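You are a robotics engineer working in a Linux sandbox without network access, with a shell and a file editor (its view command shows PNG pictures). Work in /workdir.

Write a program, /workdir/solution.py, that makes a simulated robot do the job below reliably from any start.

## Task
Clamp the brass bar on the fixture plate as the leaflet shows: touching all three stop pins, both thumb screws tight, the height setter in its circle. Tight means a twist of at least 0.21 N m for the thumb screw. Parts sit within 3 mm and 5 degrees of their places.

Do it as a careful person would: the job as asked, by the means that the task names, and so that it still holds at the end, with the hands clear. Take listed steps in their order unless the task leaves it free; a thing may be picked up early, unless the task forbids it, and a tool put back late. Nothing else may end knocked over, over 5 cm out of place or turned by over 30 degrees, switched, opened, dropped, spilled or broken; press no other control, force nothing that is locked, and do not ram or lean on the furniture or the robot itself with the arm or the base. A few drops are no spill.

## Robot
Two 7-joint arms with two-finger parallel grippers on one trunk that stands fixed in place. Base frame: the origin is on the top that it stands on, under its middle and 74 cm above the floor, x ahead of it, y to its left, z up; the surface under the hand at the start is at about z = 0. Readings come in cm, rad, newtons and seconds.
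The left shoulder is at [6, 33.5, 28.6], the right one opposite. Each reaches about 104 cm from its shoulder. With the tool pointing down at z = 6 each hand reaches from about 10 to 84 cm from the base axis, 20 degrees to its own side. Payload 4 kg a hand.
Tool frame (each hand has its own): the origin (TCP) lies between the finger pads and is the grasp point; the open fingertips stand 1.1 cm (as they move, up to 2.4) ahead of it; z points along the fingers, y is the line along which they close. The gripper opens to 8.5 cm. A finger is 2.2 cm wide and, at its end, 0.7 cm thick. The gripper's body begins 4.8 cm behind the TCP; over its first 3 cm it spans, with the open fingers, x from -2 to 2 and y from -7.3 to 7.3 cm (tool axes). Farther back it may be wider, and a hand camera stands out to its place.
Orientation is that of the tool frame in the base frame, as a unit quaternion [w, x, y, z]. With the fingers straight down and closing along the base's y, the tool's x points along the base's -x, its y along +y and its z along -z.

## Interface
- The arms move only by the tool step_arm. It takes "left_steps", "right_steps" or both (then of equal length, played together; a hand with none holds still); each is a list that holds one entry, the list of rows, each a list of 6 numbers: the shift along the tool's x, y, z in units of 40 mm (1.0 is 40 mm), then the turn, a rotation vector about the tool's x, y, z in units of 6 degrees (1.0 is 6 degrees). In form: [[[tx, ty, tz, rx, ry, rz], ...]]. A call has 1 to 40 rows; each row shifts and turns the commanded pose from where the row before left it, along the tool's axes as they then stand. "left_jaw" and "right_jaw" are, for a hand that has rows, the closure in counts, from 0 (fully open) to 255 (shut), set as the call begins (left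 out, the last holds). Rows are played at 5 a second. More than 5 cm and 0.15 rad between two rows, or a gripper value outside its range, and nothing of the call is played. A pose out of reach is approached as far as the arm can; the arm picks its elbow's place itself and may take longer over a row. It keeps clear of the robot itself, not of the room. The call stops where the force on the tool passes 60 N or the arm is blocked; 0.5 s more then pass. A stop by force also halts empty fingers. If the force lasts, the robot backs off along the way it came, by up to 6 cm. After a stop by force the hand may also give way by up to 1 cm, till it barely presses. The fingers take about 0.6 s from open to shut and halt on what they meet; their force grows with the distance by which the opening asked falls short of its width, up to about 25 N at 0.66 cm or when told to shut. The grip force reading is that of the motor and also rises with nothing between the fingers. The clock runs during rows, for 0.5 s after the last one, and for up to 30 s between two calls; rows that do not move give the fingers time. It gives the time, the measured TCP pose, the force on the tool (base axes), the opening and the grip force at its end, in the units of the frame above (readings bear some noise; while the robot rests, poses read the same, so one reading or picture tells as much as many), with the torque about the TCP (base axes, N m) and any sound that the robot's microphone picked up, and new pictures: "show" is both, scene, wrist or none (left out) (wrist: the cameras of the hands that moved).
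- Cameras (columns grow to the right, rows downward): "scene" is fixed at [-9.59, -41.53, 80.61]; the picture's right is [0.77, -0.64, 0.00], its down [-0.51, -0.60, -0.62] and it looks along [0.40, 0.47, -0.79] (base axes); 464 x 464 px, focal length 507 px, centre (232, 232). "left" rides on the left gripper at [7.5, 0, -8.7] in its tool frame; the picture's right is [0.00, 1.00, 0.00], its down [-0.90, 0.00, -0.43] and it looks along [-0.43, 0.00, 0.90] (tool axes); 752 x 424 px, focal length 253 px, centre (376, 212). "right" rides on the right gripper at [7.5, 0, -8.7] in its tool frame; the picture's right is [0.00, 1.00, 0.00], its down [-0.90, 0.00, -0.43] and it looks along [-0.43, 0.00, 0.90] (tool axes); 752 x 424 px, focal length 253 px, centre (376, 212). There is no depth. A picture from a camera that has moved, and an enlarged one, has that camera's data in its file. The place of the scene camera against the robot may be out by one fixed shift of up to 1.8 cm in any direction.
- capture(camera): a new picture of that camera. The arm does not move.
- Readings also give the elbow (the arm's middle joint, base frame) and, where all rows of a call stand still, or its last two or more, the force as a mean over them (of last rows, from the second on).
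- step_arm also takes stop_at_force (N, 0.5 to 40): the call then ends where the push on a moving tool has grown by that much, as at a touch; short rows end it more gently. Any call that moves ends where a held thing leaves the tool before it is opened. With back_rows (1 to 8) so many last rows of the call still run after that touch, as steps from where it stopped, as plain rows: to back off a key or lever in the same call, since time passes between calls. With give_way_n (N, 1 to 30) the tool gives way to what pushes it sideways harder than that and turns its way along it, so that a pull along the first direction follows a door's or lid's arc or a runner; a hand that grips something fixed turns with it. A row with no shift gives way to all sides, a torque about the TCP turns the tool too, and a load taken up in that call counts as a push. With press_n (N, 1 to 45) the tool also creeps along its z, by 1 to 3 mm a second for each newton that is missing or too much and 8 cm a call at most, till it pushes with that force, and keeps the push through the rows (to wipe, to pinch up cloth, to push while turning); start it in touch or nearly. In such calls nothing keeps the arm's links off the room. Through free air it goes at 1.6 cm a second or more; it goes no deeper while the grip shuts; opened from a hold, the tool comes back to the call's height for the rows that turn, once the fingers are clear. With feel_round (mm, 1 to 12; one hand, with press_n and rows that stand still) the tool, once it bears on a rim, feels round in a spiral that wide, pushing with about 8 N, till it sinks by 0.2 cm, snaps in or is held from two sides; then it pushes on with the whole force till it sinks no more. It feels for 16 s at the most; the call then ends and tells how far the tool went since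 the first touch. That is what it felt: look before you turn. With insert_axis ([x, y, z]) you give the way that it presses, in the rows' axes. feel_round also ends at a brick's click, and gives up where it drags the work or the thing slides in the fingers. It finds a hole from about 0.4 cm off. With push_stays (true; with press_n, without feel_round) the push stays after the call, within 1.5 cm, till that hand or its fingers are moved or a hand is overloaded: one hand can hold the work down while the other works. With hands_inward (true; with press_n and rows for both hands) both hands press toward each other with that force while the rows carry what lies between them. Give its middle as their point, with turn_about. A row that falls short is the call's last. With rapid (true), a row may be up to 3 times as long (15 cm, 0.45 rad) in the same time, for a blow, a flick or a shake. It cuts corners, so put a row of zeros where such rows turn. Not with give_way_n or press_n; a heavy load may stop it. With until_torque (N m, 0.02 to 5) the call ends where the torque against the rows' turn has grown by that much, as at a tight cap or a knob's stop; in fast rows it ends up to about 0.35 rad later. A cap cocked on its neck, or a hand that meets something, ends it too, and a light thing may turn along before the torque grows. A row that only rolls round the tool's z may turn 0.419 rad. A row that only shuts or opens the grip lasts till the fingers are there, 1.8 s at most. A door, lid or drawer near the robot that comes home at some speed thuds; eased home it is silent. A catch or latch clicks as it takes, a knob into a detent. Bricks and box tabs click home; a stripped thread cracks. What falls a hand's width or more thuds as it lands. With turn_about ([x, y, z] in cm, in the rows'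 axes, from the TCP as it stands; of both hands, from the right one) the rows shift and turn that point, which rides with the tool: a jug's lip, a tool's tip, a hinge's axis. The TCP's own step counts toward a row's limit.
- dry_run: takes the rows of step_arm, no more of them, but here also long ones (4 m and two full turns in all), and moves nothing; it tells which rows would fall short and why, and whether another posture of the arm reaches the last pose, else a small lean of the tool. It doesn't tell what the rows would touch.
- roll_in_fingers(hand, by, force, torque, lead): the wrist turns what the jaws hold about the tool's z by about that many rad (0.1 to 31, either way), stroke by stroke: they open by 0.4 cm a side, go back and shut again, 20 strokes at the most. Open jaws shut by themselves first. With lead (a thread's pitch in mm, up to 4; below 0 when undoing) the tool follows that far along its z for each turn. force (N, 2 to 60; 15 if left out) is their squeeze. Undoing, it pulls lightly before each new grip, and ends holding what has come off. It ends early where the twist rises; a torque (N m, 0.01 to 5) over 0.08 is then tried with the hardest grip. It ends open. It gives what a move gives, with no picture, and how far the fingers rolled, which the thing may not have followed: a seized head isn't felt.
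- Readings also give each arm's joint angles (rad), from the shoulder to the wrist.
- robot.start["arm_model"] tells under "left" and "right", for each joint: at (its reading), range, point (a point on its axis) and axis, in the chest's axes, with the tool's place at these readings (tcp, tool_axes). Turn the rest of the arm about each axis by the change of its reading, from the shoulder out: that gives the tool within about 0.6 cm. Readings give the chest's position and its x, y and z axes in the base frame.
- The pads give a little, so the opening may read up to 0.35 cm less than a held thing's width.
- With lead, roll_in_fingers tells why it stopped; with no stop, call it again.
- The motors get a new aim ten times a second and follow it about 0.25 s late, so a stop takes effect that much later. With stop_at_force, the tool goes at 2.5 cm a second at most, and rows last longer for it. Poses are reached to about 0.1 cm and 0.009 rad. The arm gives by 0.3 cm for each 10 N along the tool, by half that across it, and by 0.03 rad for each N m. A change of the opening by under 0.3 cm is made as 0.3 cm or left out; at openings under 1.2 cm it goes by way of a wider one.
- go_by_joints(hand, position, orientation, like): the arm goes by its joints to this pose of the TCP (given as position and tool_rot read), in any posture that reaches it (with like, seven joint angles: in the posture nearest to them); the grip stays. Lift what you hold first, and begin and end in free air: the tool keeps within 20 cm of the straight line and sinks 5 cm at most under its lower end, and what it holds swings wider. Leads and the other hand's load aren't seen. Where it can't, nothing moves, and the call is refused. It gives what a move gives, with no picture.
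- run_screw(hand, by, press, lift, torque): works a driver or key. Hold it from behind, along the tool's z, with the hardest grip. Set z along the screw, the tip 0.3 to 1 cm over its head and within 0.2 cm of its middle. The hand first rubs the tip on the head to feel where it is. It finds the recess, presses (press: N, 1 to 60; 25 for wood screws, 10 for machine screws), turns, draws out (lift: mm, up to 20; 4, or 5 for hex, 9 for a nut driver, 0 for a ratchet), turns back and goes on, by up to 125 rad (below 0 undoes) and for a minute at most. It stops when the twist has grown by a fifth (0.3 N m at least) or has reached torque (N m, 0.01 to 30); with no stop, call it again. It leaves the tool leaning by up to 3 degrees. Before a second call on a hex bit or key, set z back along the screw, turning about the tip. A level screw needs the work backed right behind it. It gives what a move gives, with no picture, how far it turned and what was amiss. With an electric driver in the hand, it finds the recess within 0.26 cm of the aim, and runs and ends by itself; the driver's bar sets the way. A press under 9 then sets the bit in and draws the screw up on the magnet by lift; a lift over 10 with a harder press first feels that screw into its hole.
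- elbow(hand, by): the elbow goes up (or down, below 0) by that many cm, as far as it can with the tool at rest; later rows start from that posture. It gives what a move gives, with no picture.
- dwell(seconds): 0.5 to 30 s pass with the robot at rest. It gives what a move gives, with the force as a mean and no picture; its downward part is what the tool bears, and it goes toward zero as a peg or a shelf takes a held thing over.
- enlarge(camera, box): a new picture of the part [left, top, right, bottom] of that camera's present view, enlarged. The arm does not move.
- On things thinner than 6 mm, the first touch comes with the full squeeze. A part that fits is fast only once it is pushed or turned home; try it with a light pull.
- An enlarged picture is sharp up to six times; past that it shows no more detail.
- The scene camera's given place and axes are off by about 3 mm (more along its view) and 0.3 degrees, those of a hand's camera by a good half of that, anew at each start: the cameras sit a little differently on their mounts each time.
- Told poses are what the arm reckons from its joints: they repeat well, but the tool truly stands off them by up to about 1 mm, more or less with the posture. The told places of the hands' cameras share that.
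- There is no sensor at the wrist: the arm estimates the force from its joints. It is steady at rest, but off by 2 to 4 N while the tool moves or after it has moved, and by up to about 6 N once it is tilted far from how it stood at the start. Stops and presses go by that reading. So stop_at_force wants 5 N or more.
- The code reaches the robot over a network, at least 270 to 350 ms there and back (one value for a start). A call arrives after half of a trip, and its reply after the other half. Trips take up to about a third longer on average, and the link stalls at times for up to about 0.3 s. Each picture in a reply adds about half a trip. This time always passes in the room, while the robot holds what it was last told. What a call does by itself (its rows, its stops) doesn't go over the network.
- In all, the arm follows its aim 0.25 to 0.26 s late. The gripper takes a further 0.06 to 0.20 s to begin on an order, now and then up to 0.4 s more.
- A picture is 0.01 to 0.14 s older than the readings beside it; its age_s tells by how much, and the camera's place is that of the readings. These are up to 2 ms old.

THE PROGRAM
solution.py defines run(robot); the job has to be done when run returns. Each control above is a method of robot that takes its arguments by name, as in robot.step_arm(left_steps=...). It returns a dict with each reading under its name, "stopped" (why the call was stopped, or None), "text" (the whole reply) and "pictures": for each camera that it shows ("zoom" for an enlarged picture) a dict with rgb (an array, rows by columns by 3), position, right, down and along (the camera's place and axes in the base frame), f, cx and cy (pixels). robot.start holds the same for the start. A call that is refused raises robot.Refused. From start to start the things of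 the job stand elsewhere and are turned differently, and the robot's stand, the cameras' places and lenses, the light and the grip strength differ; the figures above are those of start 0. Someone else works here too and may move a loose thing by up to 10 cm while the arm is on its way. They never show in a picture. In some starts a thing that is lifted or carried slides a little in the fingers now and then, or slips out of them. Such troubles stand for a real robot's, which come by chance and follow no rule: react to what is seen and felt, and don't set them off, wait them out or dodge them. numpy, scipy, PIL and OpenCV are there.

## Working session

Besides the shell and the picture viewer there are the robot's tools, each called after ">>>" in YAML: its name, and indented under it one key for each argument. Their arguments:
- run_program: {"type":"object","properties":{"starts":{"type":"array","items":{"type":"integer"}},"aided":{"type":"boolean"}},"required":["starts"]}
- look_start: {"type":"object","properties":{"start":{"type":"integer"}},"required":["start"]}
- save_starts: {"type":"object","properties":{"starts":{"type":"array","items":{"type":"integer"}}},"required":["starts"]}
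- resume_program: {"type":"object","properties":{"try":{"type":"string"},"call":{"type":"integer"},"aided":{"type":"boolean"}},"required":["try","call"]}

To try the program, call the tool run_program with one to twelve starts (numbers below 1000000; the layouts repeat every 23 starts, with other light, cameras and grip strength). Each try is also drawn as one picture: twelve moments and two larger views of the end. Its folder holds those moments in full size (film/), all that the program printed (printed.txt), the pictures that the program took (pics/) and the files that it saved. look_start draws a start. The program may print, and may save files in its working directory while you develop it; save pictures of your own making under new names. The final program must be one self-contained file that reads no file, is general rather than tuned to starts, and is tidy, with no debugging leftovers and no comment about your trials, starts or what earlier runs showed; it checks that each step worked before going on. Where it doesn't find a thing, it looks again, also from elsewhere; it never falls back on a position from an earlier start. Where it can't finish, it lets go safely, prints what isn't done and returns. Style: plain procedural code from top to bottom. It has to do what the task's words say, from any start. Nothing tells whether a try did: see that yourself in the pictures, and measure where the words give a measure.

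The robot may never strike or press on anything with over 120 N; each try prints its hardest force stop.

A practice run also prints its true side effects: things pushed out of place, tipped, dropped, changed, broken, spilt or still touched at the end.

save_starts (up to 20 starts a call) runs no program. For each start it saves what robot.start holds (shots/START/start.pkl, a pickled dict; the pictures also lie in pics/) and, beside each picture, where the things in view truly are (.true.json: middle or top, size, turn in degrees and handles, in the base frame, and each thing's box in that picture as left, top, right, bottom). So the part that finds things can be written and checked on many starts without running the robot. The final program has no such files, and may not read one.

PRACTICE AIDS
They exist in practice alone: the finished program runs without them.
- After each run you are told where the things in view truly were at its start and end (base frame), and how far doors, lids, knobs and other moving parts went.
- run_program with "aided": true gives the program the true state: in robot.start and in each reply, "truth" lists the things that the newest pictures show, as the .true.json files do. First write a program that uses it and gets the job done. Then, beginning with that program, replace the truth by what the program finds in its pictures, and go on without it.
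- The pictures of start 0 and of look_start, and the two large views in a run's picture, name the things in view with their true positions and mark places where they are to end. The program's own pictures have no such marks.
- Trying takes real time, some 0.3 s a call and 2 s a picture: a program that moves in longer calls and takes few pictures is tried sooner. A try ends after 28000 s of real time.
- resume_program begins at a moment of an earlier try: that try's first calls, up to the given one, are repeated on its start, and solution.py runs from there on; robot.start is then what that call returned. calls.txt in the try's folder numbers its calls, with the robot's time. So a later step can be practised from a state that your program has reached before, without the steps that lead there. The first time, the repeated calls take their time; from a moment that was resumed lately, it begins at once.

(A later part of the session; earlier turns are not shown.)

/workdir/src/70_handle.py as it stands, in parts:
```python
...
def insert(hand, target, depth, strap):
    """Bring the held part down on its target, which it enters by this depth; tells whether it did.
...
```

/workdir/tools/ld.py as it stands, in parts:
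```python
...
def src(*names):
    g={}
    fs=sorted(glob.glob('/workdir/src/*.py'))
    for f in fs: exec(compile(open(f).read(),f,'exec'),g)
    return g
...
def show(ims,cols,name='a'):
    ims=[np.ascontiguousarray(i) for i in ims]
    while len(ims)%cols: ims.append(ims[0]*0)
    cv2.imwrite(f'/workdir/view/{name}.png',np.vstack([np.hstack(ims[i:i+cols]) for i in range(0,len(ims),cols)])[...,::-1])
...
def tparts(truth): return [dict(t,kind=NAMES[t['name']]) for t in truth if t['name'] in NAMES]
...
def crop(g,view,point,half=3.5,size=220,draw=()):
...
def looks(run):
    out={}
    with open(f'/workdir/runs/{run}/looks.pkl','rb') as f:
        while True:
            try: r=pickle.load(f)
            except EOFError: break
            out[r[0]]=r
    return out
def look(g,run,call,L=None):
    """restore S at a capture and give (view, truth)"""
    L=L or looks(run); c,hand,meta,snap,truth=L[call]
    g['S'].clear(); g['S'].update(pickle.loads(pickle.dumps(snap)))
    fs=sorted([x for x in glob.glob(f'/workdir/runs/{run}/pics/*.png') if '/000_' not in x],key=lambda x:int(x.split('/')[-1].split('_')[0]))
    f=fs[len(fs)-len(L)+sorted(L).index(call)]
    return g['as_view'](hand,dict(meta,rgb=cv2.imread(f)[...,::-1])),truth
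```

>>> run_program:
  starts: [90,91,92,93,94,95,96,97,98,99]
  aided: true

```text
start 90: the program ran to its end; ended at 2345 s after 773 calls; force stops 0; side effects: none; picture: runs/030_start90/film.png
truly, at the start (base frame, cm): rest button middle [34.8, 24.7, 1.1], turned 118.0 degrees; stop pin middle [11.7, 38.8, 1.8], turned 176.0 degrees; rest button middle [40.3, 12.0, 1.1], turned -150.0 degrees; stop pin middle [21.6, 36.5, 1.8], turned -25.0 degrees; rest button middle [43.7, 26.0, 1.1], turned -140.0 degrees; stop pin middle [16.9, 23.8, 1.8], turned -123.0 degrees; brass bar middle [50.5, -27.7, 0.6], turned -179.0 degrees; clamp strap middle [45.1, 19.0, 0.6], turned -41.0 degrees; heel post middle [50.8, 37.3, 2.1], turned -27.0 degrees; clamp strap middle [46.7, 5.4, 0.6], turned -45.0 degrees; height setter middle [21.5, -22.5, 1.0], turned 129.0 degrees; thumb screw middle [32.0, -9.3, 1.6], turned 175.0 degrees; thumb screw middle [47.0, -12.1, 1.6], turned 173.0 degrees; speed knob middle [39.5, 68.5, 0.9], turned -90.0 degrees; fan middle [39.5, 77.0, 1.4], turned -90.0 degrees; clamping leaflet middle [62.9, 12.7, 13.3], turned -89.0 degrees
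truly, at the end (base frame, cm): stop pin middle [29.5, 14.6, 2.3], turned -78.0 degrees; stop pin middle [34.2, 6.0, 2.3], turned -23.0 degrees; stop pin middle [34.2, 12.0, 2.3], turned -124.0 degrees; brass bar middle [31.1, 9.1, 3.6], turned -90.0 degrees; heel post middle [31.0, -2.0, 2.9], turned 174.0 degrees; clamp strap middle [31.1, 1.2, 4.8], turned -91.0 degrees; heel post middle [31.0, 20.0, 2.9], turned -70.0 degrees; clamp strap middle [31.1, 16.9, 4.8], turned 92.0 degrees; height setter middle [32.0, 9.4, 5.6], turned -180.0 degrees; thumb screw middle [31.0, 1.4, 4.5], turned -131.0 degrees; thumb screw middle [31.0, 16.6, 4.5], turned 4.0 degrees; speed knob middle [39.5, 68.5, 0.9], turned -90.0 degrees; cover middle [29.0, 71.5, 0.8], turned -90.0 degrees; fan middle [39.5, 77.0, 1.4], turned -90.0 degrees
Not done: 1 x setter not fitted.

start 91: the program ran to its end; ended at 990 s after 415 calls; force stops 0; side effects: none; picture: runs/030_start91/film.png
truly, at the start (base frame, cm): rest button middle [16.8, 2.4, 1.1], turned -163.0 degrees; stop pin middle [42.5, 17.3, 1.8], turned 135.0 degrees; rest button middle [41.9, 12.2, 1.1], turned 77.0 degrees; stop pin middle [15.0, 8.1, 1.8], turned -57.0 degrees; rest button middle [23.0, 1.6, 1.1], turned 56.0 degrees; stop pin middle [38.4, -13.7, 1.8], turned -166.0 degrees; brass bar middle [11.7, -6.1, 0.6], turned -124.0 degrees; heel post middle [31.2, 10.0, 2.1], turned 133.0 degrees; clamp strap middle [43.6, -20.4, 0.6], turned 104.0 degrees; heel post middle [43.0, -6.8, 2.1], turned -35.0 degrees; clamp strap middle [28.2, -45.9, 0.6], turned 180.0 degrees; height setter middle [29.9, -24.0, 1.0], turned 84.0 degrees; thumb screw middle [21.4, -31.5, 1.6],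 turned -89.0 degrees; thumb screw middle [45.9, -30.8, 1.6], turned -61.0 degrees; clamping leaflet middle [60.6, -10.1, 13.3], turned -94.0 degrees
truly, at the end (base frame, cm): stop pin middle [29.5, -0.3, 2.3], turned 45.0 degrees; stop pin middle [34.1, -3.0, 2.3], turned 45.0 degrees; stop pin middle [34.1, -9.0, 2.3], turned -152.0 degrees; brass bar middle [31.1, -5.9, 3.6], turned -90.0 degrees; heel post middle [31.0, -17.0, 2.9], turned 56.0 degrees; clamp strap middle [36.2, -13.6, 3.2], turned -158.0 degrees; heel post middle [31.0, 5.0, 2.9], turned -20.0 degrees; clamp strap middle [31.0, -14.0, 4.9], turned -91.0 degrees; height setter middle [29.9, -24.0, 1.0], turned 84.0 degrees; thumb screw middle [21.4, -31.5, 1.6], turned -89.0 degrees; thumb screw middle [45.9, -30.8, 1.6], turned -61.0 degrees; cover middle [29.0, 56.5, 0.8], turned -90.0 degrees; speed knob middle [39.5, 53.5, 0.9], turned -90.0 degrees; fan middle [39.5, 62.0, 1.4], turned -90.0 degrees
Not done: 1 x strap not fitted; 2 x screw not fitted; 1 x setter not fitted; the thumb screws are not tightened.

start 92: the program ran to its end; ended at 1013 s after 399 calls; force stops 0; side effects: none; picture: runs/030_start92/film.png
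truly, at the start (base frame, cm): rest button middle [18.8, 21.4, 1.1], turned 131.0 degrees; stop pin middle [15.9, 7.4, 1.8], turned 129.0 degrees; rest button middle [35.8, 4.4, 0.7], turned 79.0 degrees; stop pin middle [35.9, 14.6, 1.8], turned 34.0 degrees; rest button middle [40.9, 9.9, 1.1], turned 30.0 degrees; stop pin middle [40.0, 16.9, 1.8], turned 1.0 degrees; brass bar middle [22.3, -18.2, 0.6], turned -97.0 degrees; heel post middle [32.2, 18.6, 2.1], turned -118.0 degrees; clamp strap middle [12.5, 1.1, 0.6], turned 44.0 degrees; heel post middle [35.8, 0.5, 2.1], turned 142.0 degrees; clamp strap middle [38.2, -18.5, 0.6], turned 23.0 degrees; height setter middle [8.5, -21.8, 1.0], turned 27.0 degrees; thumb screw middle [37.6, -6.1, 1.6], turned 140.0 degrees; thumb screw middle [8.3, -9.8, 1.6], turned 72.0 degrees; clamping leaflet middle [55.9, 6.6, 13.3], turned -96.0 degrees
truly, at the end (base frame, cm): stop pin middle [24.5, 9.6, 2.3], turned -158.0 degrees; stop pin middle [29.2, 7.0, 2.3], turned -45.0 degrees; stop pin middle [29.2, 1.0, 2.3], turned 15.0 degrees; brass bar middle [26.1, 4.0, 3.6], turned -90.0 degrees; heel post middle [26.0, -7.0, 2.9], turned -148.0 degrees; clamp strap middle [14.1, 12.3, 1.2], turned 89.0 degrees; heel post middle [26.0, 15.0, 2.9], turned 172.0 degrees; clamp strap middle [26.1, -4.0, 4.8], turned -90.0 degrees; height setter middle [8.5, -21.8, 1.0], turned 27.0 degrees; thumb screw middle [37.6, -6.1, 1.6], turned 140.0 degrees; thumb screw middle [8.3, -9.8, 1.6], turned 72.0 degrees; speed knob middle [34.5, 63.5, 0.9], turned -90.0 degrees; cover middle [24.0, 66.5, 0.8], turned -90.0 degrees; fan middle [34.5, 72.0, 1.4], turned -90.0 degrees
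Not done: 1 x strap not fitted; 2 x screw not fitted; 1 x setter not fitted; the thumb screws are not tightened.

start 93: the program ran to its end; ended at 1144 s after 461 calls; force stops 0; side effects: none; picture: runs/030_start93/film.png
truly, at the start (base frame, cm): stop pin middle [17.0, 11.5, 1.8], turned 163.0 degrees; rest button middle [19.1, 4.9, 1.1], turned -20.0 degrees; stop pin middle [42.3, 13.9, 1.8], turned -101.0 degrees; rest button middle [46.6, 9.7, 1.1], turned -127.0 degrees; stop pin middle [20.4, 14.8, 1.8], turned 28.0 degrees; brass bar middle [7.8, -19.3, 0.6], turned 147.0 degrees; heel post middle [27.5, 29.2, 3.1], turned 179.0 degrees; clamp strap middle [39.5, -44.2, 0.6], turned -102.0 degrees; heel post middle [47.4, 15.1, 2.1], turned 139.0 degrees; clamp strap middle [25.0, -20.0, 0.6], turned 173.0 degrees; height setter middle [41.5, -10.6, 1.0], turned -142.0 degrees; thumb screw middle [39.3, -21.6, 1.6], turned -44.0 degrees; thumb screw middle [28.2, -27.9, 1.6], turned -112.0 degrees; clamping leaflet middle [61.5, 1.3, 13.3], turned -92.0 degrees
truly, at the end (base frame, cm): stop pin middle [34.2, -4.0, 2.3], turned 180.0 degrees; stop pin middle [34.2, 2.0, 2.3], turned 156.0 degrees; stop pin middle [29.5, 4.6, 2.3], turned -78.0 degrees; brass bar middle [31.1, -0.9, 3.6], turned 90.0 degrees; heel post middle [31.0, 10.0, 2.9], turned 134.0 degrees; clamp strap middle [31.1, -8.9, 4.8], turned -91.0 degrees; heel post middle [31.0, -12.0, 2.9], turned -124.0 degrees; clamp strap middle [29.3, 7.9, 3.2], turned 140.0 degrees; height setter middle [41.5, -10.6, 1.0], turned -142.0 degrees; thumb screw middle [39.3, -21.6, 1.6], turned -44.0 degrees; thumb screw middle [28.2, -27.9, 1.6], turned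 -112.0 degrees; speed knob middle [39.5, 58.5, 0.9], turned -90.0 degrees; cover middle [29.0, 61.5, 0.8], turned -90.0 degrees; fan middle [39.5, 67.0, 1.4], turned -90.0 degrees
Not done: 1 x strap not fitted; 2 x screw not fitted; 1 x setter not fitted; the thumb screws are not tightened.

start 94: the program ran to its end; ended at 1372 s after 514 calls; force stops 0; side effects: none; picture: runs/030_start94/film.png
truly, at the start (base frame, cm): rest button middle [43.4, -0.6, 1.1], turned 74.0 degrees; stop pin middle [45.7, 20.0, 1.8], turned -165.0 degrees; rest button middle [40.7, 2.9, 1.1], turned -16.0 degrees; stop pin middle [20.8, 2.7, 1.8], turned 19.0 degrees; rest button middle [44.9, 23.3, 1.1], turned 23.0 degrees; stop pin middle [26.3, -15.1, 1.8], turned 33.0 degrees; brass bar middle [26.1, -45.7, 0.6], turned 14.0 degrees; heel post middle [41.8, 9.2, 2.1], turned -100.0 degrees; clamp strap middle [26.3, -34.2, 0.6], turned 42.0 degrees; heel post middle [37.0, 38.3, 2.1], turned 148.0 degrees; clamp strap middle [14.7, -9.9, 0.6], turned 136.0 degrees; height setter middle [55.9, -15.4, 1.0], turned 175.0 degrees; thumb screw middle [32.6, -21.8, 1.6], turned 146.0 degrees; thumb screw middle [38.2, -40.1, 1.6], turned 132.0 degrees; clamping leaflet middle [58.5, 10.0, 13.3], turned -90.0 degrees
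truly, at the end (base frame, cm): stop pin middle [34.1, -4.0, 2.3], turned 151.0 degrees; stop pin middle [34.2, 2.0, 2.3], turned -163.0 degrees; stop pin middle [29.5, 4.7, 2.3], turned 113.0 degrees; brass bar middle [31.1, -0.9, 3.6], turned -90.0 degrees; heel post middle [31.0, 10.0, 2.9], turned -85.0 degrees; clamp strap middle [31.1, 6.9, 4.8], turned 90.0 degrees; heel post middle [31.0, -12.0, 2.9], turned 87.0 degrees; clamp strap middle [31.0, -9.0, 4.8], turned -90.0 degrees; height setter middle [30.9, -0.9, 5.2], turned -46.0 degrees; thumb screw middle [31.0, -8.6, 4.5], turned -126.0 degrees; thumb screw middle [31.0, 6.6, 4.5], turned 14.0 degrees; speed knob middle [39.5, 58.5, 0.9], turned -90.0 degrees; cover middle [29.0, 61.5, 0.8], turned -90.0 degrees; fan middle [39.5, 67.0, 1.4], turned -90.0 degrees
Done.

start 95: the program ran to its end; ended at 1020 s after 425 calls; force stops 0; side effects: none; picture: runs/030_start95/film.png
truly, at the start (base frame, cm): rest button middle [42.8, 16.4, 1.1], turned -124.0 degrees; stop pin middle [20.3, 10.8, 1.8], turned 101.0 degrees; rest button middle [20.1, 41.6, 1.1], turned -176.0 degrees; stop pin middle [42.9, 46.7, 1.8], turned -136.0 degrees; rest button middle [9.7, 26.3, 1.1], turned 60.0 degrees; stop pin middle [37.5, 25.4, 1.8], turned 146.0 degrees; brass bar middle [13.4, 9.3, 0.6], turned -78.0 degrees; heel post middle [21.5, 24.4, 2.1], turned 85.0 degrees; clamp strap middle [54.9, -16.1, 0.6], turned 0.0 degrees; heel post middle [42.4, 40.6, 2.1], turned -59.0 degrees; clamp strap middle [42.0, -12.2, 0.6], turned 174.0 degrees; height setter middle [16.2, -7.6, 1.0], turned -179.0 degrees; thumb screw middle [31.2, -12.8, 1.6], turned -64.0 degrees; thumb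 screw middle [14.7, -16.7, 1.6], turned -40.0 degrees; clamping leaflet middle [59.2, 11.7, 13.3], turned -90.0 degrees; speed knob middle [39.5, 68.5, 0.9], turned -90.0 degrees
truly, at the end (base frame, cm): stop pin middle [34.2, 12.0, 2.3], turned 79.0 degrees; stop pin middle [34.2, 6.0, 2.3], turned -122.0 degrees; stop pin middle [29.5, 14.7, 2.3], turned 45.0 degrees; brass bar middle [31.1, 9.1, 3.6], turned -90.0 degrees; heel post middle [31.0, 20.0, 2.9], turned 70.0 degrees; clamp strap middle [31.0, 1.1, 4.8], turned -90.0 degrees; heel post middle [31.0, -2.0, 2.9], turned -177.0 degrees; clamp strap middle [36.6, -6.9, 1.2], turned -135.0 degrees; height setter middle [16.2, -7.6, 1.0], turned -179.0 degrees; thumb screw middle [31.2, -12.8, 1.6], turned -64.0 degrees; thumb screw middle [14.7, -16.7, 1.6], turned -40.0 degrees; speed knob middle [39.5, 68.5, 0.9], turned -90.0 degrees; cover middle [29.0, 71.5, 0.8], turned -90.0 degrees; fan middle [39.5, 77.0, 1.4], turned -90.0 degrees
Not done: 1 x strap not fitted; 2 x screw not fitted; 1 x setter not fitted; the thumb screws are not tightened.

start 96: the program ran to its end; ended at 1336 s after 540 calls; force stops 0; side effects: none; picture: runs/030_start96/film.png
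truly, at the start (base frame, cm): rest button middle [19.3, 9.5, 1.1], turned -41.0 degrees; rest button middle [46.4, 18.3, 1.1], turned 72.0 degrees; stop pin middle [22.0, 40.0, 1.8], turned 97.0 degrees; rest button middle [47.0, 24.0, 1.1], turned -78.0 degrees; stop pin middle [26.4, 15.6, 1.8], turned 169.0 degrees; brass bar middle [16.7, -26.9, 0.6], turned 91.0 degrees; heel post middle [33.1, 18.8, 3.1], turned -61.0 degrees; clamp strap middle [44.3, 5.9, 0.6], turned 72.0 degrees; heel post middle [21.5, 23.7, 2.1], turned 21.0 degrees; clamp strap middle [40.4, -44.1, 0.6], turned 117.0 degrees; height setter middle [41.3, -24.8, 1.0], turned 116.0 degrees; thumb screw middle [23.0, -41.7, 1.6], turned -73.0 degrees; thumb screw middle [40.4, -13.0, 1.1], turned 13.0 degrees; clamping leaflet middle [59.6, -4.6, 13.3], turned -91.0 degrees
truly, at the end (base frame, cm): stop pin middle [34.2, 2.0, 2.3], turned -146.0 degrees; stop pin middle [29.5, 4.7, 2.3], turned 157.0 degrees; stop pin middle [34.2, -4.0, 2.3], turned -179.0 degrees; brass bar middle [31.1, -0.9, 3.6], turned 90.0 degrees; heel post middle [31.0, -12.0, 2.9], turned -138.0 degrees; clamp strap middle [31.0, -8.9, 4.8], turned -90.0 degrees; heel post middle [31.0, 10.0, 2.9], turned -11.0 degrees; clamp strap middle [27.6, 5.5, 3.3], turned 78.0 degrees; height setter middle [41.3, -24.8, 1.0], turned 116.0 degrees; thumb screw middle [23.0, -41.7, 1.6], turned -73.0 degrees; thumb screw middle [16.5, 0.5, 1.1], turned -4.0 degrees; speed knob middle [39.5, 58.5, 0.9], turned -90.0 degrees; cover middle [29.0, 61.5, 0.8], turned -90.0 degrees; fan middle [39.5, 67.0, 1.4], turned -90.0 degrees
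Not done: 1 x strap not fitted; 2 x screw not fitted; 1 x setter not fitted; the thumb screws are not tightened.

start 97: the program ran to its end; ended at 2056 s after 704 calls; force stops 1, the hardest at 60 N; side effects: none; picture: runs/030_start97/film.png
truly, at the start (base frame, cm): rest button middle [26.7, 43.2, 1.1], turned -134.0 degrees; stop pin middle [25.0, 47.1, 1.8], turned -137.0 degrees; stop pin middle [40.3, 44.5, 0.6], turned 0.0 degrees; rest button middle [44.8, 34.6, 1.1], turned 24.0 degrees; stop pin middle [45.3, 27.8, 1.8], turned 50.0 degrees; brass bar middle [42.4, -35.8, 0.6], turned -164.0 degrees; heel post middle [43.8, 19.3, 2.1], turned 67.0 degrees; clamp strap middle [51.6, -21.6, 0.6], turned 162.0 degrees; heel post middle [43.7, 15.3, 2.1], turned 58.0 degrees; clamp strap middle [31.8, -12.6, 0.6], turned -91.0 degrees; height setter middle [25.8, -24.5, 1.0], turned -40.0 degrees; thumb screw middle [16.1, -26.9, 1.6], turned 79.0 degrees; thumb screw middle [42.7, 9.3, 1.6], turned -39.0 degrees; clamping leaflet middle [59.0, 11.8, 13.3], turned -88.0 degrees
truly, at the end (base frame, cm): stop pin middle [34.2, 6.0, 2.3], turned -180.0 degrees; stop pin middle [29.5, 14.6, 2.3], turned -146.0 degrees; stop pin middle [34.2, 12.0, 2.3], turned -22.0 degrees; brass bar middle [31.1, 9.1, 3.6], turned -90.0 degrees; heel post middle [31.0, -2.0, 2.9], turned 10.0 degrees; clamp strap middle [31.0, 1.2, 4.8], turned -90.0 degrees; heel post middle [31.0, 20.0, 2.9], turned 73.0 degrees; clamp strap middle [31.0, 16.9, 4.8], turned 92.0 degrees; height setter middle [31.1, 9.1, 5.2], turned 51.0 degrees; thumb screw middle [31.0, 16.6, 4.5], turned -113.0 degrees; thumb screw middle [31.0, 1.4, 4.5],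 turned 22.0 degrees; speed knob middle [39.5, 68.5, 0.9], turned -90.0 degrees; cover middle [29.0, 71.5, 0.8], turned -90.0 degrees; fan middle [39.5, 77.0, 1.4], turned -90.0 degrees
Done.

start 98: the program ran to its end; ended at 1601 s after 579 calls; force stops 0; side effects: none; picture: runs/030_start98/film.png
truly, at the start (base frame, cm): rest button middle [16.0, 5.3, 1.1], turned 169.0 degrees; stop pin middle [48.3, 23.4, 1.8], turned 90.0 degrees; rest button middle [28.3, 36.4, 1.1], turned -40.0 degrees; stop pin middle [57.2, 23.2, 1.8], turned -28.0 degrees; rest button middle [15.9, 29.3, 1.1], turned -114.0 degrees; stop pin middle [41.7, 17.8, 1.8], turned 61.0 degrees; brass bar middle [29.6, -22.7, 0.6], turned -89.0 degrees; heel post middle [34.4, 35.8, 2.1], turned 55.0 degrees; clamp strap middle [38.3, -25.5, 0.6], turned -112.0 degrees; heel post middle [12.7, 21.2, 2.1], turned -166.0 degrees; clamp strap middle [17.1, -4.3, 0.6], turned 147.0 degrees; height setter middle [11.2, -26.2, 1.0], turned 19.0 degrees; thumb screw middle [5.3, -18.2, 1.6], turned -7.0 degrees; thumb screw middle [40.2, -42.3, 1.6], turned -171.0 degrees; clamping leaflet middle [56.1, -6.5, 13.3], turned -92.0 degrees
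truly, at the end (base frame, cm): stop pin middle [34.2, 2.0, 2.3], turned 45.0 degrees; stop pin middle [34.1, -4.0, 2.3], turned -147.0 degrees; stop pin middle [29.5, 4.7, 2.3], turned -45.0 degrees; brass bar middle [31.1, -0.9, 3.6], turned -90.0 degrees; heel post middle [31.0, 10.0, 2.9], turned -34.0 degrees; clamp strap middle [31.0, -8.9, 4.8], turned -92.0 degrees; heel post middle [31.0, -12.0, 2.9], turned 119.0 degrees; clamp strap middle [31.0, 6.9, 4.8], turned 90.0 degrees; height setter middle [31.0, -1.0, 5.2], turned -94.0 degrees; thumb screw middle [31.0, 6.6, 4.5], turned 10.0 degrees; thumb screw middle [31.0, -8.6, 4.5], turned -111.0 degrees; speed knob middle [39.5, 58.5, 0.9], turned -90.0 degrees; cover middle [29.0, 61.5, 0.8], turned -90.0 degrees
Done.

start 99: the program ran to its end; ended at 608 s after 262 calls; force stops 0; side effects: none; picture: runs/030_start99/film.png
truly, at the start (base frame, cm): rest button middle [45.7, 16.4, 1.1], turned 110.0 degrees; stop pin middle [5.1, 9.4, 1.8], turned 60.0 degrees; rest button middle [14.7, 9.8, 1.1], turned 143.0 degrees; stop pin middle [21.8, 8.5, 0.6], turned -66.0 degrees; rest button middle [20.4, -0.6, 1.1], turned -111.0 degrees; stop pin middle [50.1, 25.9, 1.8], turned 167.0 degrees; brass bar middle [30.1, -52.8, 0.6], turned -3.0 degrees; heel post middle [33.6, 4.5, 2.1], turned 36.0 degrees; clamp strap middle [27.4, -29.2, 0.6], turned -17.0 degrees; heel post middle [12.3, 19.3, 2.1], turned 116.0 degrees; clamp strap middle [44.8, -31.5, 0.6], turned 59.0 degrees; height setter middle [14.3, -36.3, 1.0], turned -40.0 degrees; thumb screw middle [47.8, -44.6, 1.6], turned -37.0 degrees; thumb screw middle [37.6, -35.8, 1.6], turned -95.0 degrees;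 clamping leaflet middle [61.5, -10.2, 13.3], turned -86.0 degrees
truly, at the end (base frame, cm): rest button middle [31.0, -14.5, 1.9], turned 139.0 degrees; stop pin middle [34.1, -14.0, 2.3], turned 45.0 degrees; rest button middle [29.7, -7.8, 1.9], turned 171.0 degrees; stop pin middle [29.5, -5.4, 2.3], turned 125.0 degrees; rest button middle [32.3, -7.8, 1.9], turned -111.0 degrees; brass bar middle [32.6, -8.5, 4.2], turned 86.0 degrees; heel post middle [31.0, -22.0, 2.9], turned 5.0 degrees; clamp strap middle [27.4, -29.2, 0.6], turned -17.0 degrees; heel post middle [31.0, 0.0, 2.9], turned 124.0 degrees; clamp strap middle [44.8, -31.5, 0.6], turned 59.0 degrees; height setter middle [14.3, -36.3, 1.0], turned -40.0 degrees; thumb screw middle [47.8, -44.6, 1.6], turned -37.0 degrees; thumb screw middle [37.6, -35.8, 1.6], turned -95.0 degrees; cover middle [29.0, 51.5, 0.8], turned -90.0 degrees; speed knob middle [39.5, 48.5, 0.9], turned -90.0 degrees; fan middle [39.5, 57.0, 1.4], turned -90.0 degrees
Not done: 1 x bar not fitted; 2 x strap not fitted; 2 x screw not fitted; 1 x setter not fitted; the thumb screws are not tightened.
```

```bash
cd /workdir; for s in 90 99 96; do echo == $s; grep -n "TESTDROP" runs/030_start$s/log.txt; L=$(grep -n "TESTDROP" runs/030_start$s/log.txt | tail -1 | cut -d: -f1); tail -n +$L runs/030_start$s/log.txt | cut -c1-250 | grep -v "shift\|lower" | head -32; done; grep -n "force\|60 N" runs/030_start97/log.txt | cut -c1-200 | head
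```

```text
== 90
102: 226  599.2 TESTDROP pin [-2.36 1.83 0.78]
182: 365  871.5 TESTDROP strap [-2.28 0.63 -0.95]
245: 485 1180.8 TESTDROP screw [1.82 0.88 -0.89]
328: 668 1989.1 TESTDROP setter [0.81 3.28 0.07]
 668 1989.1 TESTDROP setter [0.81 3.28 0.07]
 668 1989.1 forget setter (21.38,-22.50,1.00 t0 y-0)
 668 1989.1 look round [31.85 12.36 0.00]
 672 1997.2 tries setter [[(31.50,8.16,3.43 t98 y91) 0.15]]
 672 1997.2 look again setter 1
 703 2092.1 tries setter [[(32.16,9.99,5.63 t98 y-118) 0.06]]
 703 2092.1 look again setter 2
 735 2194.4 tries setter [[(31.74,9.00,5.63 t98 y76) 0.15]]
 735 2194.4 look again setter 3
 735 2194.4 forget setter (31.74,9.00,5.63 t98 y76)
 735 2194.4 look round [31.74 9.00 0.00]
 739 2219.8 tries setter []
 771 2315.2 tries setter [[(31.97,10.39,5.63 t98 y-91) 0.12] [(32.23,8.74,5.63 t98 y119) 0.06]]
cpu 364
== 99
129: 244  543.4 TESTDROP bar [1.39 1.86 -1.64]
 244  543.4 TESTDROP bar [1.39 1.86 -1.64]
 244  543.4 forget bar (30.01,-52.80,0.60 t0 y-3)
 244  543.4 look round [32.32 -9.21 0.00]
 248  551.4 tries bar [[(32.61,-8.72,3.42 t11 y-94) 0.43] [(32.63,-8.65,3.48 t12 y86) 0.45] [(32.63,-8.63,3.48 t12 y86) 0.45]]
 248  551.4 look again bar 1
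 248  551.4 forget bar (32.63,-8.65,3.48 t12 y86)
 248  551.4 look round [32.63 -8.65 0.00]
 252  564.1 tries bar [[(32.58,-8.52,3.29 t11 y-94) 0.42] [(32.63,-8.54,3.46 t12 y86) 0.44] [(32.63,-8.55,3.47 t11 y-94) 0.44]]
 252  564.1 look again bar 2
 252  564.1 forget bar (32.63,-8.55,3.47 t11 y-94)
 252  564.1 look round [32.63 -8.55 0.00]
 256  577.3 tries bar [[(32.55,-8.57,3.30 t11 y-93) 0.43] [(32.61,-8.59,3.50 t12 y86) 0.44] [(32.61,-8.59,3.50 t11 y87) 0.45]]
 256  577.3 look again bar 3
 256  577.3 forget bar (32.61,-8.59,3.50 t11 y87)
 256  577.3 look round [32.61 -8.59 0.00]
 260  590.7 tries bar [[(32.34,-8.53,2.69 t8 y-94) 0.38] [(32.57,-8.61,3.40 t11 y86) 0.46] [(32.58,-8.61,3.44 t11 y86) 0.45]]
cpu 87
== 96
96: 221  545.4 TESTDROP pin [1.57 0.06 0.17]
201: 394  892.1 TESTDROP strap [-2.31 -1.30 -0.82]
 394  892.1 TESTDROP strap [-2.31 -1.30 -0.82]
 394  892.1 forget strap (40.44,-44.18,0.60 t0 y117)
 394  892.1 look round [28.64 5.54 0.00]
 398  899.8 tries strap [[(29.66,15.48,0.60 t0 y163) 0.20] [(37.18,15.26,0.60 t0 y14) 0.19] [(33.02,13.70,0.60 t0 y-178) 0.15] [(23.89,-2.63,0.60 t0 y77) 0.16] [(24.65,17.71,0.60 t0 y-161) 0.07] [(30.54,-9.13,6.00 t0 y89) 0.06] [(29.82,15.59,0.60 t0 
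 398  899.8 look again strap 1
 430  995.5 tries strap [[(-5.12,-44.69,0.60 t0 y-84) 0.12] [(-4.83,53.13,0.60 t0 y76) 0.11] [(-4.74,50.24,0.60 t0 y-77) 0.13] [(-4.81,46.38,0.60 t0 y-76) 0.12] [(-4.79,41.78,0.60 t0 y76) 0.13] [(27.18,-2.22,3.68 t10 y93) 0.17] [(27.18,0.41,4.68 t35 
 430  995.5 look again strap 2
 462 1098.9 tries strap [[(-5.23,42.34,0.60 t0 y94) 0.10] [(-5.13,51.99,0.60 t0 y84) 0.10] [(-5.11,49.63,0.60 t0 y85) 0.09] [(-5.40,47.26,0.60 t0 y-90) 0.13] [(-5.39,39.17,0.60 t0 y-89) 0.08] [(27.25,-2.22,3.71 t10 y93) 0.17] [(27.23,0.44,3.95 t17 y-
 468 1125.4 inspect strap (30.91,-6.54,3.73 t46 y-91) 2 [[(31.11,-6.36,3.78 t41 y-79) 0.12] [(30.88,-6.94,4.28 t27 y86) 0.14]] TRUE [31.0, -8.9, 4.8] t0 y-90
 468 1125.4 forget strap (30.91,-6.54,3.73 t46 y-91)
 468 1125.4 look round [30.91 -6.54 0.00]
 472 1134.7 tries strap [[(38.09,-14.25,0.60 t0 y154) 0.23] [(40.86,-12.51,0.60 t0 y-101) 0.15] [(40.32,-16.04,0.60 t0 y142) 0.21] [(35.09,-15.68,0.60 t0 y12) 0.18] [(38.65,-11.28,0.60 t0 y-95) 0.20] [(30.71,-9.17,3.82 t17 y-93) 0.14] [(27.17,-2.16,3
 472 1134.7 avoided right (30.92,-6.78,6.37 t140 y89)
 472 1134.7 look again strap 3
 504 1231.9 tries strap [[(-5.06,41.72,0.60 t0 y-84) 0.10] [(-5.32,45.42,0.60 t0 y91) 0.13] [(-5.39,53.08,0.60 t0 y-90) 0.10] [(-5.08,-44.73,0.60 t0 y-84) 0.11] [(-5.08,50.13,0.60 t0 y84) 0.09] [(25.90,7.23,3.43 t23 y87) 0.11] [(27.30,-2.21,3.52 t11 
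 510 1252.1 inspect strap (30.93,-11.75,5.85 t6 y90) 2 [[(30.93,-11.62,5.30 t12 y91) 0.17] [(30.87,-11.81,8.55 t33 y-84) 0.13]] TRUE [31.0, -8.9, 4.8] t0 y-90
 510 1252.1 forget strap (30.93,-11.75,5.85 t6 y90)
 510 1252.1 look round [30.93 -11.75 0.00]
 514 1260.3 tries strap [[(37.56,-14.75,0.60 t0 y-17) 0.25] [(40.69,-12.64,0.60 t0 y-108) 0.17] [(40.13,-15.85,0.60 t0 y151) 0.22] [(28.24,-14.66,0.60 t0 y-19) 0.20] [(35.11,-15.61,0.60 t0 y13) 0.18] [(27.42,-2.52,4.51 t19 y-89) 0.19] [(30.88,-8.67,4
 514 1260.3 avoided right (30.93,-11.15,8.10 t180 y-90)
 520 1280.4 inspect screw (40.31,-13.14,1.13 t76 y63) 2 [[(40.46,-12.86,1.13 t76 y61) 0.18] [(40.46,-12.86,1.13 t76 y61) 0.17]] TRUE [40.4, -13.0, 1.1] t76 y13
 520 1280.4 move screw right (40.94,-11.99,2.70 t180 y61) (17.35,1.35,2.70 t180 y45) False True
 523 1291.4 grip True 0.72 [0.00 0.06 -0.02]
 534 1312.9 inspect strap (36.63,-14.30,0.60 t0 y157) 1 [[(36.62,-14.22,0.60 t0 y156) 0.17] [(36.61,-14.12,0.60 t0 y155) 0.15]] TRUE [31.0, -8.9, 4.8] t0 y-90
 534 1312.9 forget strap (36.63,-14.30,0.60 t0 y157)
 534 1312.9 look round [36.63 -14.30 0.00]
 538 1321.8 tries strap [[(33.59,-15.15,0.60 t0 y20) 0.20] [(27.95,-15.00,0.60 t0 y161) 0.19] [(30.07,-15.18,0.60 t0 y160) 0.19] [(24.25,-0.71,2.41 t16 y-78) 0.14] [(35.87,-14.90,0.60 t0 y164) 0.18] [(30.48,-8.05,7.39 t17 y92) 0.16] [(27.14,-2.47,2.6
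 538 1321.8 avoided right (39.02,-15.31,2.67 t180 y-23)
cpu 161
28:  78  229.4   stopped step_arm stopped in row 8 (left hand): the force on the tool changed by as much as was asked; the commanded pose now li
103: 232  590.5   stopped step_arm stopped in row 8 (right hand): the force on the tool changed by as much as was asked; the commanded pose now l
171: 325  741.8   stopped step_arm stopped in row 3 (right hand): the force on the tool changed by as much as was asked; the commanded pose now l
175: 330  747.1   stopped step_arm stopped in row 3 (right hand): the force on the tool changed by as much as was asked; the commanded pose now l
177: 331  748.7   stopped step_arm stopped in row 3 (right hand): the force on the tool passed its limit at 60 N (the readings are from after the
197: 369  857.8   stopped step_arm stopped in row 8 (right hand): the force on the tool changed by as much as was asked; the commanded pose now l
278: 584 1544.8   stopped step_arm stopped in row 4 (right hand): the force on the tool changed by as much as was asked; the commanded pose now l
```

```bash
cd /workdir && sed -n 166,186p runs/030_start97/log.txt | cut -c1-220; cat > /tmp/u21.py <<'E'
import sys,time; sys.path.insert(0,'tools')
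from ld import *
g=src(); g['note']=lambda *a:None; globals().update(g)
ims=[]
for run,kind in [('90','setter'),('99','bar'),('91','strap'),('92','strap'),('93','strap'),('96','strap')]:
    run='030_start'+run
    L=looks(run); lines=open(f'runs/{run}/log.txt').read().splitlines()
    c=int([l for l in lines if 'TESTDROP '+kind in l][0].split()[0])
    cs=[k for k in sorted(L) if k>c][:2]
    vs=[look(g,run,k,L) for k in cs]
    T=[t for k in sorted(L) if k>c for t in tparts(L[k][4] or []) if t['kind']==kind and (t['tilt']>5)]
    t=T[0]; print(run,{k:v for k,v in t.items() if k not in('box',)})
    ims+=[crop(g,v,t['centre'],7,300) for v,_ in vs]
show(ims,4)
E
python3 /tmp/u21.py; sed -n 40,253p src/10_geom.py
```

```text
 317  731.0 grip True 2.39 [-0.03 -0.03 0.06]
 320  735.2 shift plate [0.07 0.02 -0.00] 0.00 0.54
 320  735.2 aim strap 1 [0.17 0.02 0.01] [0.02 0.32 -0.08] 0.36 (31.06,1.36,11.14 t0 y-90) TRUE [31.0, 1.0, 10.8] t3 y-90
 322  738.7 shift plate [0.10 0.02 -0.00] 0.00 0.42
 322  738.7 aim strap 1 [-0.00 -0.01 0.02] [0.03 -0.67 0.15] 0.37 (31.15,1.21,6.34 t0 y-90) TRUE [31.0, 0.9, 6.0] t3 y-90
 325  741.8   stopped step_arm stopped in row 3 (right hand): the force on the tool changed by as much as was asked; the commanded pose now l
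 325  743.3 lower 1.03 [-1.40 -2.00 -3.10] 2.39
 327  744.4 shift plate [0.09 0.03 -0.00] 0.00 0.47
 327  744.4 aim strap 1 [0.09 0.01 0.00] [0.01 0.33 -0.13] 0.31 (31.17,1.33,6.30 t1 y-90) TRUE [31.1, 0.9, 5.6] t6 y-90
 330  747.1   stopped step_arm stopped in row 3 (right hand): the force on the tool changed by as much as was asked; the commanded pose now l
 330  748.7 lower 1.21 [-1.40 -2.60 -1.30] 2.39
 331  748.7   stopped step_arm stopped in row 3 (right hand): the force on the tool passed its limit at 60 N (the readings are from after the
 331  752.7 feel [-0.32 0.18 0.85]
 332  754.0 avoided right (31.06,0.55,6.87 t180 y90)
 332  754.0 forget strap (31.94,-12.52,0.60 t0 y-91)
 332  754.0 look round [31.17 1.19 0.00]
 336  762.3 tries strap [[(43.25,8.28,0.60 t0 y148) 0.18] [(40.99,9.53,0.60 t0 y-30) 0.19] [(41.88,11.71,0.60 t0 y-74) 0.18] [(39.09,12.92,0.60 t0 y-63) 0.13] [(44.73,11.07,0.60 t0 y162) 0.15] [(31.54,18.65,2.60 t0 y-100
 342  781.7 inspect strap (31.45,1.15,4.77 t3 y-100) 2 [[(31.53,1.15,4.77 t3 y-100) 0.40] [(31.50,1.17,4.26 t10 y-100) 0.23]] TRUE [31.4, 1.1, 4.8] t0 y-100
 342  781.7 move strap right (31.32,0.56,5.98 t175 y-100) (31.01,0.53,6.02 t177 y-90) True False
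 345  788.7 grip True 2.36 [0.00 -0.04 -0.12]
 351  798.7 TESTDROP strap [1.94 2.05 0.92]
030_start90 {'name': 'height setter', 'centre': [32.0, 9.4, 5.6], 'size': [3.0, 3.0, 2.0], 'yaw': -180.0, 'tilt': 100, 'foot_top_z': [3.8, 7.5], 'kind': 'setter'}
030_start99 {'name': 'brass bar', 'centre': [32.6, -8.5, 4.2], 'size': [10.0, 5.0, 1.2], 'yaw': 86.0, 'tilt': 28, 'foot_top_z': [2.1, 6.2], 'kind': 'bar'}
030_start91 {'name': 'clamp strap', 'centre': [36.2, -13.6, 3.2], 'size': [8.6, 2.4, 1.2], 'yaw': -158.0, 'tilt': 90, 'foot_top_z': [2.0, 4.4], 'kind': 'strap'}
030_start92 {'name': 'clamp strap', 'centre': [14.1, 12.3, 1.2], 'size': [8.6, 2.4, 1.2], 'yaw': 89.0, 'tilt': 90, 'foot_top_z': [0.0, 2.4], 'kind': 'strap'}
030_start93 {'name': 'clamp strap', 'centre': [29.3, 7.9, 3.2], 'size': [8.6, 2.4, 1.2], 'yaw': 140.0, 'tilt': 90, 'foot_top_z': [2.0, 4.4], 'kind': 'strap'}
030_start96 {'name': 'clamp strap', 'centre': [27.6, 5.5, 3.3], 'size': [8.6, 2.4, 1.2], 'yaw': 78.0, 'tilt': 130, 'foot_top_z': [2.0, 4.6], 'kind': 'strap'}


def box(pose, half):
    return pose, np.array(half, float), False


def rod(start, end, radius):
    start, end = np.array(start, float), np.array(end, float)
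    z = unit(end - start)
    x = unit(np.cross(z, [0.6, 0.8, 0.01]))
    half = np.array([radius, radius, np.linalg.norm(end - start) / 2])
    return frame((start + end) / 2, np.stack([x, np.cross(z, x), z], 1)), half, True


def part_solids(kind, pose):
    if kind in FLAT:
        return [box(pose, FLAT[kind])]
    return [(pose @ frame((low + high) / 2 * UP), np.array([r, r, (high - low) / 2]), True)
            for r, low, high, _ in ROUND[kind]]


def distance_to(solids, points, cap=12.0):
    """Signed distance from each point to the nearest solid, up to cap."""
    flat = points.reshape(-1, 3)
    nearest = np.full(len(flat), cap)
    middle, spread = (flat.max(0) + flat.min(0)) / 2, np.linalg.norm(np.ptp(flat, axis=0)) / 2
    for pose, half, is_round in nearby(solids, middle, spread + cap):
        local = np.abs((flat - pose[:3, 3]) @ pose[:3, :3])
        near = np.flatnonzero((local[:, 0] < half[0] + cap) & (local[:, 1] < half[1] + cap))
        over = local[near] - half
        if is_round:
            over = np.stack([np.hypot(local[near, 0], local[near, 1]) - half[0], over[:, 2]], 1)
        gap = np.linalg.norm(np.maximum(over, 0), axis=1) + np.minimum(over.max(1), 0)
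        nearest[near] = np.minimum(nearest[near], gap)
    return nearest.reshape(points.shape[:-1])


def nearby(solids, point, within=12.0):
    return [solid for solid in solids
            if np.linalg.norm(np.maximum(np.abs((point - solid[0][:3, 3]) @ solid[0][:3, :3]) - solid[1], 0)) < within]


def ray_depths(solids, eye, rays):
    """How far each ray from the eye runs before it meets a solid, in its own lengths."""
    nearest = np.full(len(rays), np.inf)
    for pose, half, is_round in solids:
        start, ray = (eye - pose[:3, 3]) @ pose[:3, :3], rays @ pose[:3, :3] + 1e-9
        ends = (half - 0.02 - start) / ray, (0.02 - half - start) / ray
        low, high = np.minimum(*ends).T, np.maximum(*ends).T
        enter, leave = np.maximum.reduce(low), np.minimum.reduce(high)
        if is_round:
            a, b = ray[:, 0] ** 2 + ray[:, 1] ** 2, ray[:, :2] @ start[:2]
            root = np.sqrt(np.maximum(b * b - a * (start[:2] @ start[:2] - (half[0] - 0.02) ** 2), 0))
            enter, leave = np.maximum(enter, (-b - root) / a), np.minimum(leave, (-b + root) / a)
        nearest = np.where((leave > np.maximum(enter, 0)) & (enter < nearest), enter, nearest)
    return nearest


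def hidden(solids, points, eye):
    """Which of the points a solid hides from the eye."""
    return ray_depths(solids, eye, points - eye) < 1


# ---------------------------------------------------------------- the arms

def shoulder(hand):
    return np.array([6.0, 33.0 * SIDE[hand], 28.59])


def other(hand):
    return 'left' if hand == 'right' else 'right'


def tool_pose(hand):
    w, x, y, z = S['now'][hand + '_tool_rot']
    return frame(S['now'][hand + '_position'], Rotation.from_quat([x, y, z, w]).as_matrix())


def joints(hand):
    return np.array(S['now'][hand + '_joint angles'], float)


def opening(hand):
    return float(S['now'][hand + '_opening'])


def tip_ahead(width):
    """How far the fingertips stand ahead of the TCP at this opening."""
    return np.sqrt(5.75 ** 2 - (width / 2 - 0.57) ** 2) - 3.3


def euler(order, *angles):
    return Rotation.from_euler(order, np.stack(angles, -1).reshape(-1, len(order))).as_matrix()


def forward(hand, q):
    """Elbows, wrists and tool poses for rows of joint angles."""
    s, q = SIDE[hand], np.atleast_2d(q)
    upper = euler('ZY', -s * q[:, 0], q[:, 1])
    fore = upper @ euler('ZY', s * q[:, 2], q[:, 3])
    elbow = shoulder(hand) + UPPER_ARM * upper[:, :, 2]
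    wrist = elbow + FOREARM * fore[:, :, 2]
    tool = np.tile(np.eye(4), (len(q), 1, 1))
    tool[:, :3, :3] = fore @ euler('ZYZ', s * q[:, 4], q[:, 5], s * q[:, 6]) * [-1, -1, 1]
    tool[:, :3, 3] = wrist + WRIST_TO_TCP * tool[:, :3, 2]
    return elbow, wrist, tool


def posture(hand, poses, like=None):
    """Joint angles, elbow up, for a stack of tool poses, and which of them the arm can take."""
    s = SIDE[hand]
    reach = poses[:, :3, 3] - WRIST_TO_TCP * poses[:, :3, 2] - shoulder(hand)
    cosine = ((reach ** 2).sum(1) - UPPER_ARM ** 2 - FOREARM ** 2) / (2 * UPPER_ARM * FOREARM)
    bend = np.arccos(np.clip(cosine, -1, 1))
    lean = (np.arctan2(np.hypot(reach[:, 0], reach[:, 1]), reach[:, 2])
            - np.arctan2(FOREARM * np.sin(bend), UPPER_ARM + FOREARM * np.cos(bend)))
    swing = np.arctan2(reach[:, 1], reach[:, 0])
    rest = euler('ZY', swing, lean + bend).transpose(0, 2, 1) @ poses[:, :3, :3] * [-1, -1, 1]
    roll = s * np.arctan2(rest[:, 1, 2], rest[:, 0, 2])
    pitch = np.arccos(np.clip(rest[:, 2, 2], -1, 1))
    spin = s * np.arctan2(rest[:, 2, 1], -rest[:, 2, 0])
    flip = np.cos(roll - (0 if like is None else like[..., 4])) < 0
    roll, spin = [(angle + PI * flip + PI) % (2 * PI) - PI for angle in (roll, spin)]
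    q = np.stack([-s * swing, lean, 0 * lean, bend, roll, np.where(flip, -pitch, pitch), spin], 1)
    return q, ((q > JOINT_LOW) & (q < JOINT_HIGH)).all(1) & (pitch > 0.15)


def hand_spheres(width):
    """The hand as spheres in the tool frame: points on the fingers, then the bulk with a margin."""
    tip = tip_ahead(width)
    outline = [(0, 0), (0.7, 0), (1.35, 0.7), (1.35, 1.5), (1.35, 2.5), (1.35, 3.6), (0, 1), (0, 2.2)]
    spheres = []
    for s in (-1, 1):
        spheres += [(x, s * (width / 2 + out), tip - back, 0.0)
                    for out, back in outline for x in (-1.1, -0.55, 0, 0.55, 1.1)]
        spheres += [(0, s * (width / 2 + 1.2), tip - 5.0, 2.0), (0, s * (width / 2 + 1.8), tip - 7.0, 2.4),
                    (0, s * (4.7 + 0.1 * width), -7.5, 2.5), (0, s * 1.5, -7.0, 2.6),
                    (5.5, s * 2.5, -15.5, 4.2)]
    spheres += [(0, 0, -11.5, 4.8), (-3.8, 0, -10.2, 2.7), (-3.8, 0, -12.5, 2.7), (8.3, 0, -10.2, 3.5)]
    spheres += [(0, 0, z, 5.8) for z in (-16, -21, -26, -31)]
    return np.array(spheres)


def hand_solids(pose, width):
    """The fingers and their links as boxes, for what they hide from the camera."""
    tip = tip_ahead(width)
    solids = [box(pose @ frame([0, 0, -7.0]), (2.3, 7.0, 2.0))]
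    for s in (-1, 1):
        solids += [box(pose @ frame([0, s * (width / 2 + 0.8), tip - 1.85]), (1.25, 0.7, 2.0)),
                   box(pose @ frame([0, s * (width / 2 + 1.3), tip - 4.6]), (1.7, 1.3, 1.1)),
                   box(pose @ frame([0, s * (width / 4 + 2.4), tip - 6.6]), (2.1, 2.4, 1.5))]
    return solids


def arm_solids(hand, q=None):
    elbow, wrist, tool = [item[0] for item in forward(hand, joints(hand) if q is None else q)]
    return [rod(shoulder(hand), elbow + 5 * unit(elbow - shoulder(hand)), 6.0), rod(elbow, wrist, 6.0),
            box(tool @ frame([2.5, 0, -20.5]), (8.5, 7.5, 15.5))] + hand_solids(tool, opening(hand))


def robot_solids():
    """The columns that carry the arms and the camera mast between them."""
    return ([rod([6, 33 * s, 0], [6, 33 * s, 33], 4.9) for s in (-1, 1)]
            + [rod([0, 0, 0], [0, 0, 8.6], 5.2), rod([-1, 0, 0], [-1, 0, 110], 2.6),
               box(frame([-4, 0, 9.65]), (11.3, 2.9, 1.05))])


def bench_solids(skip=()):
    """Everything on the bench, the table top aside."""
    solids = robot_solids() + [solid for group in S['fixed'].values() for solid in group]
    for part in S['parts']:
        if part is not S['held'] and not any(part is item for item in skip):
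            solids += part_solids(part['kind'], part['pose'])
    return solids


def top_of(solid):
    return solid[0][2, 3] + np.abs(solid[0][2, :3]) @ solid[1]


def above_plate(skip=()):
    return [solid for solid in bench_solids(skip) if top_of(solid) > PLATE_TOP + 0.1]


def clearance(hand, q, width, solids, load=None, floor=0.0):
    """The least gap, for each row of joint angles, between arm, hand and load and the room."""
    elbow, wrist, tool = forward(hand, q)
    spheres = hand_spheres(width)
    if load is not None:
        spheres = np.vstack([spheres, load])
    points = spheres[:, :3] @ tool[:, :3, :3].transpose(0, 2, 1) + tool[:, None, :3, 3]
    links = [shoulder(hand) + f * (elbow - shoulder(hand)) for f in (0.45, 0.65, 0.85, 1.0)]
    links += [elbow + f * (wrist - elbow) for f in (0.25, 0.5, 0.75)]
    points = np.concatenate([points, np.stack(links, 1)], 1)
    radii = np.concatenate([spheres[:, 3], np.full(len(links), 7.0)])
    fine = radii == 0
    to_floor = (points[..., 2] - radii - floor - 0.1) * np.where(fine, 15, 1)
    return np.minimum.reduce([distance_to(solids, points[:, fine], 3.0).min(1), to_floor.min(1),
                              (distance_to(solids, points[:, ~fine], 10.0) - radii[~fine]).min(1)])


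def load_spheres(kind, grip):
    """A part in the fingers as spheres in the tool frame."""
    spheres = []
    for pose, half, is_round in part_solids(kind, grip):
        corners = [(0, 0, z) for z in (-1, 1)] if is_round else [(x, y, 0) for x in (-1, 0, 1) for y in (-1, 1)]
        spheres += [(*point, half[0] if is_round else half[2]) for point in carried(pose, corners * half)]
    return np.array(spheres)


def held_spheres():
    return None if S['held'] is None else load_spheres(S['held']['kind'], S['grip'])
```

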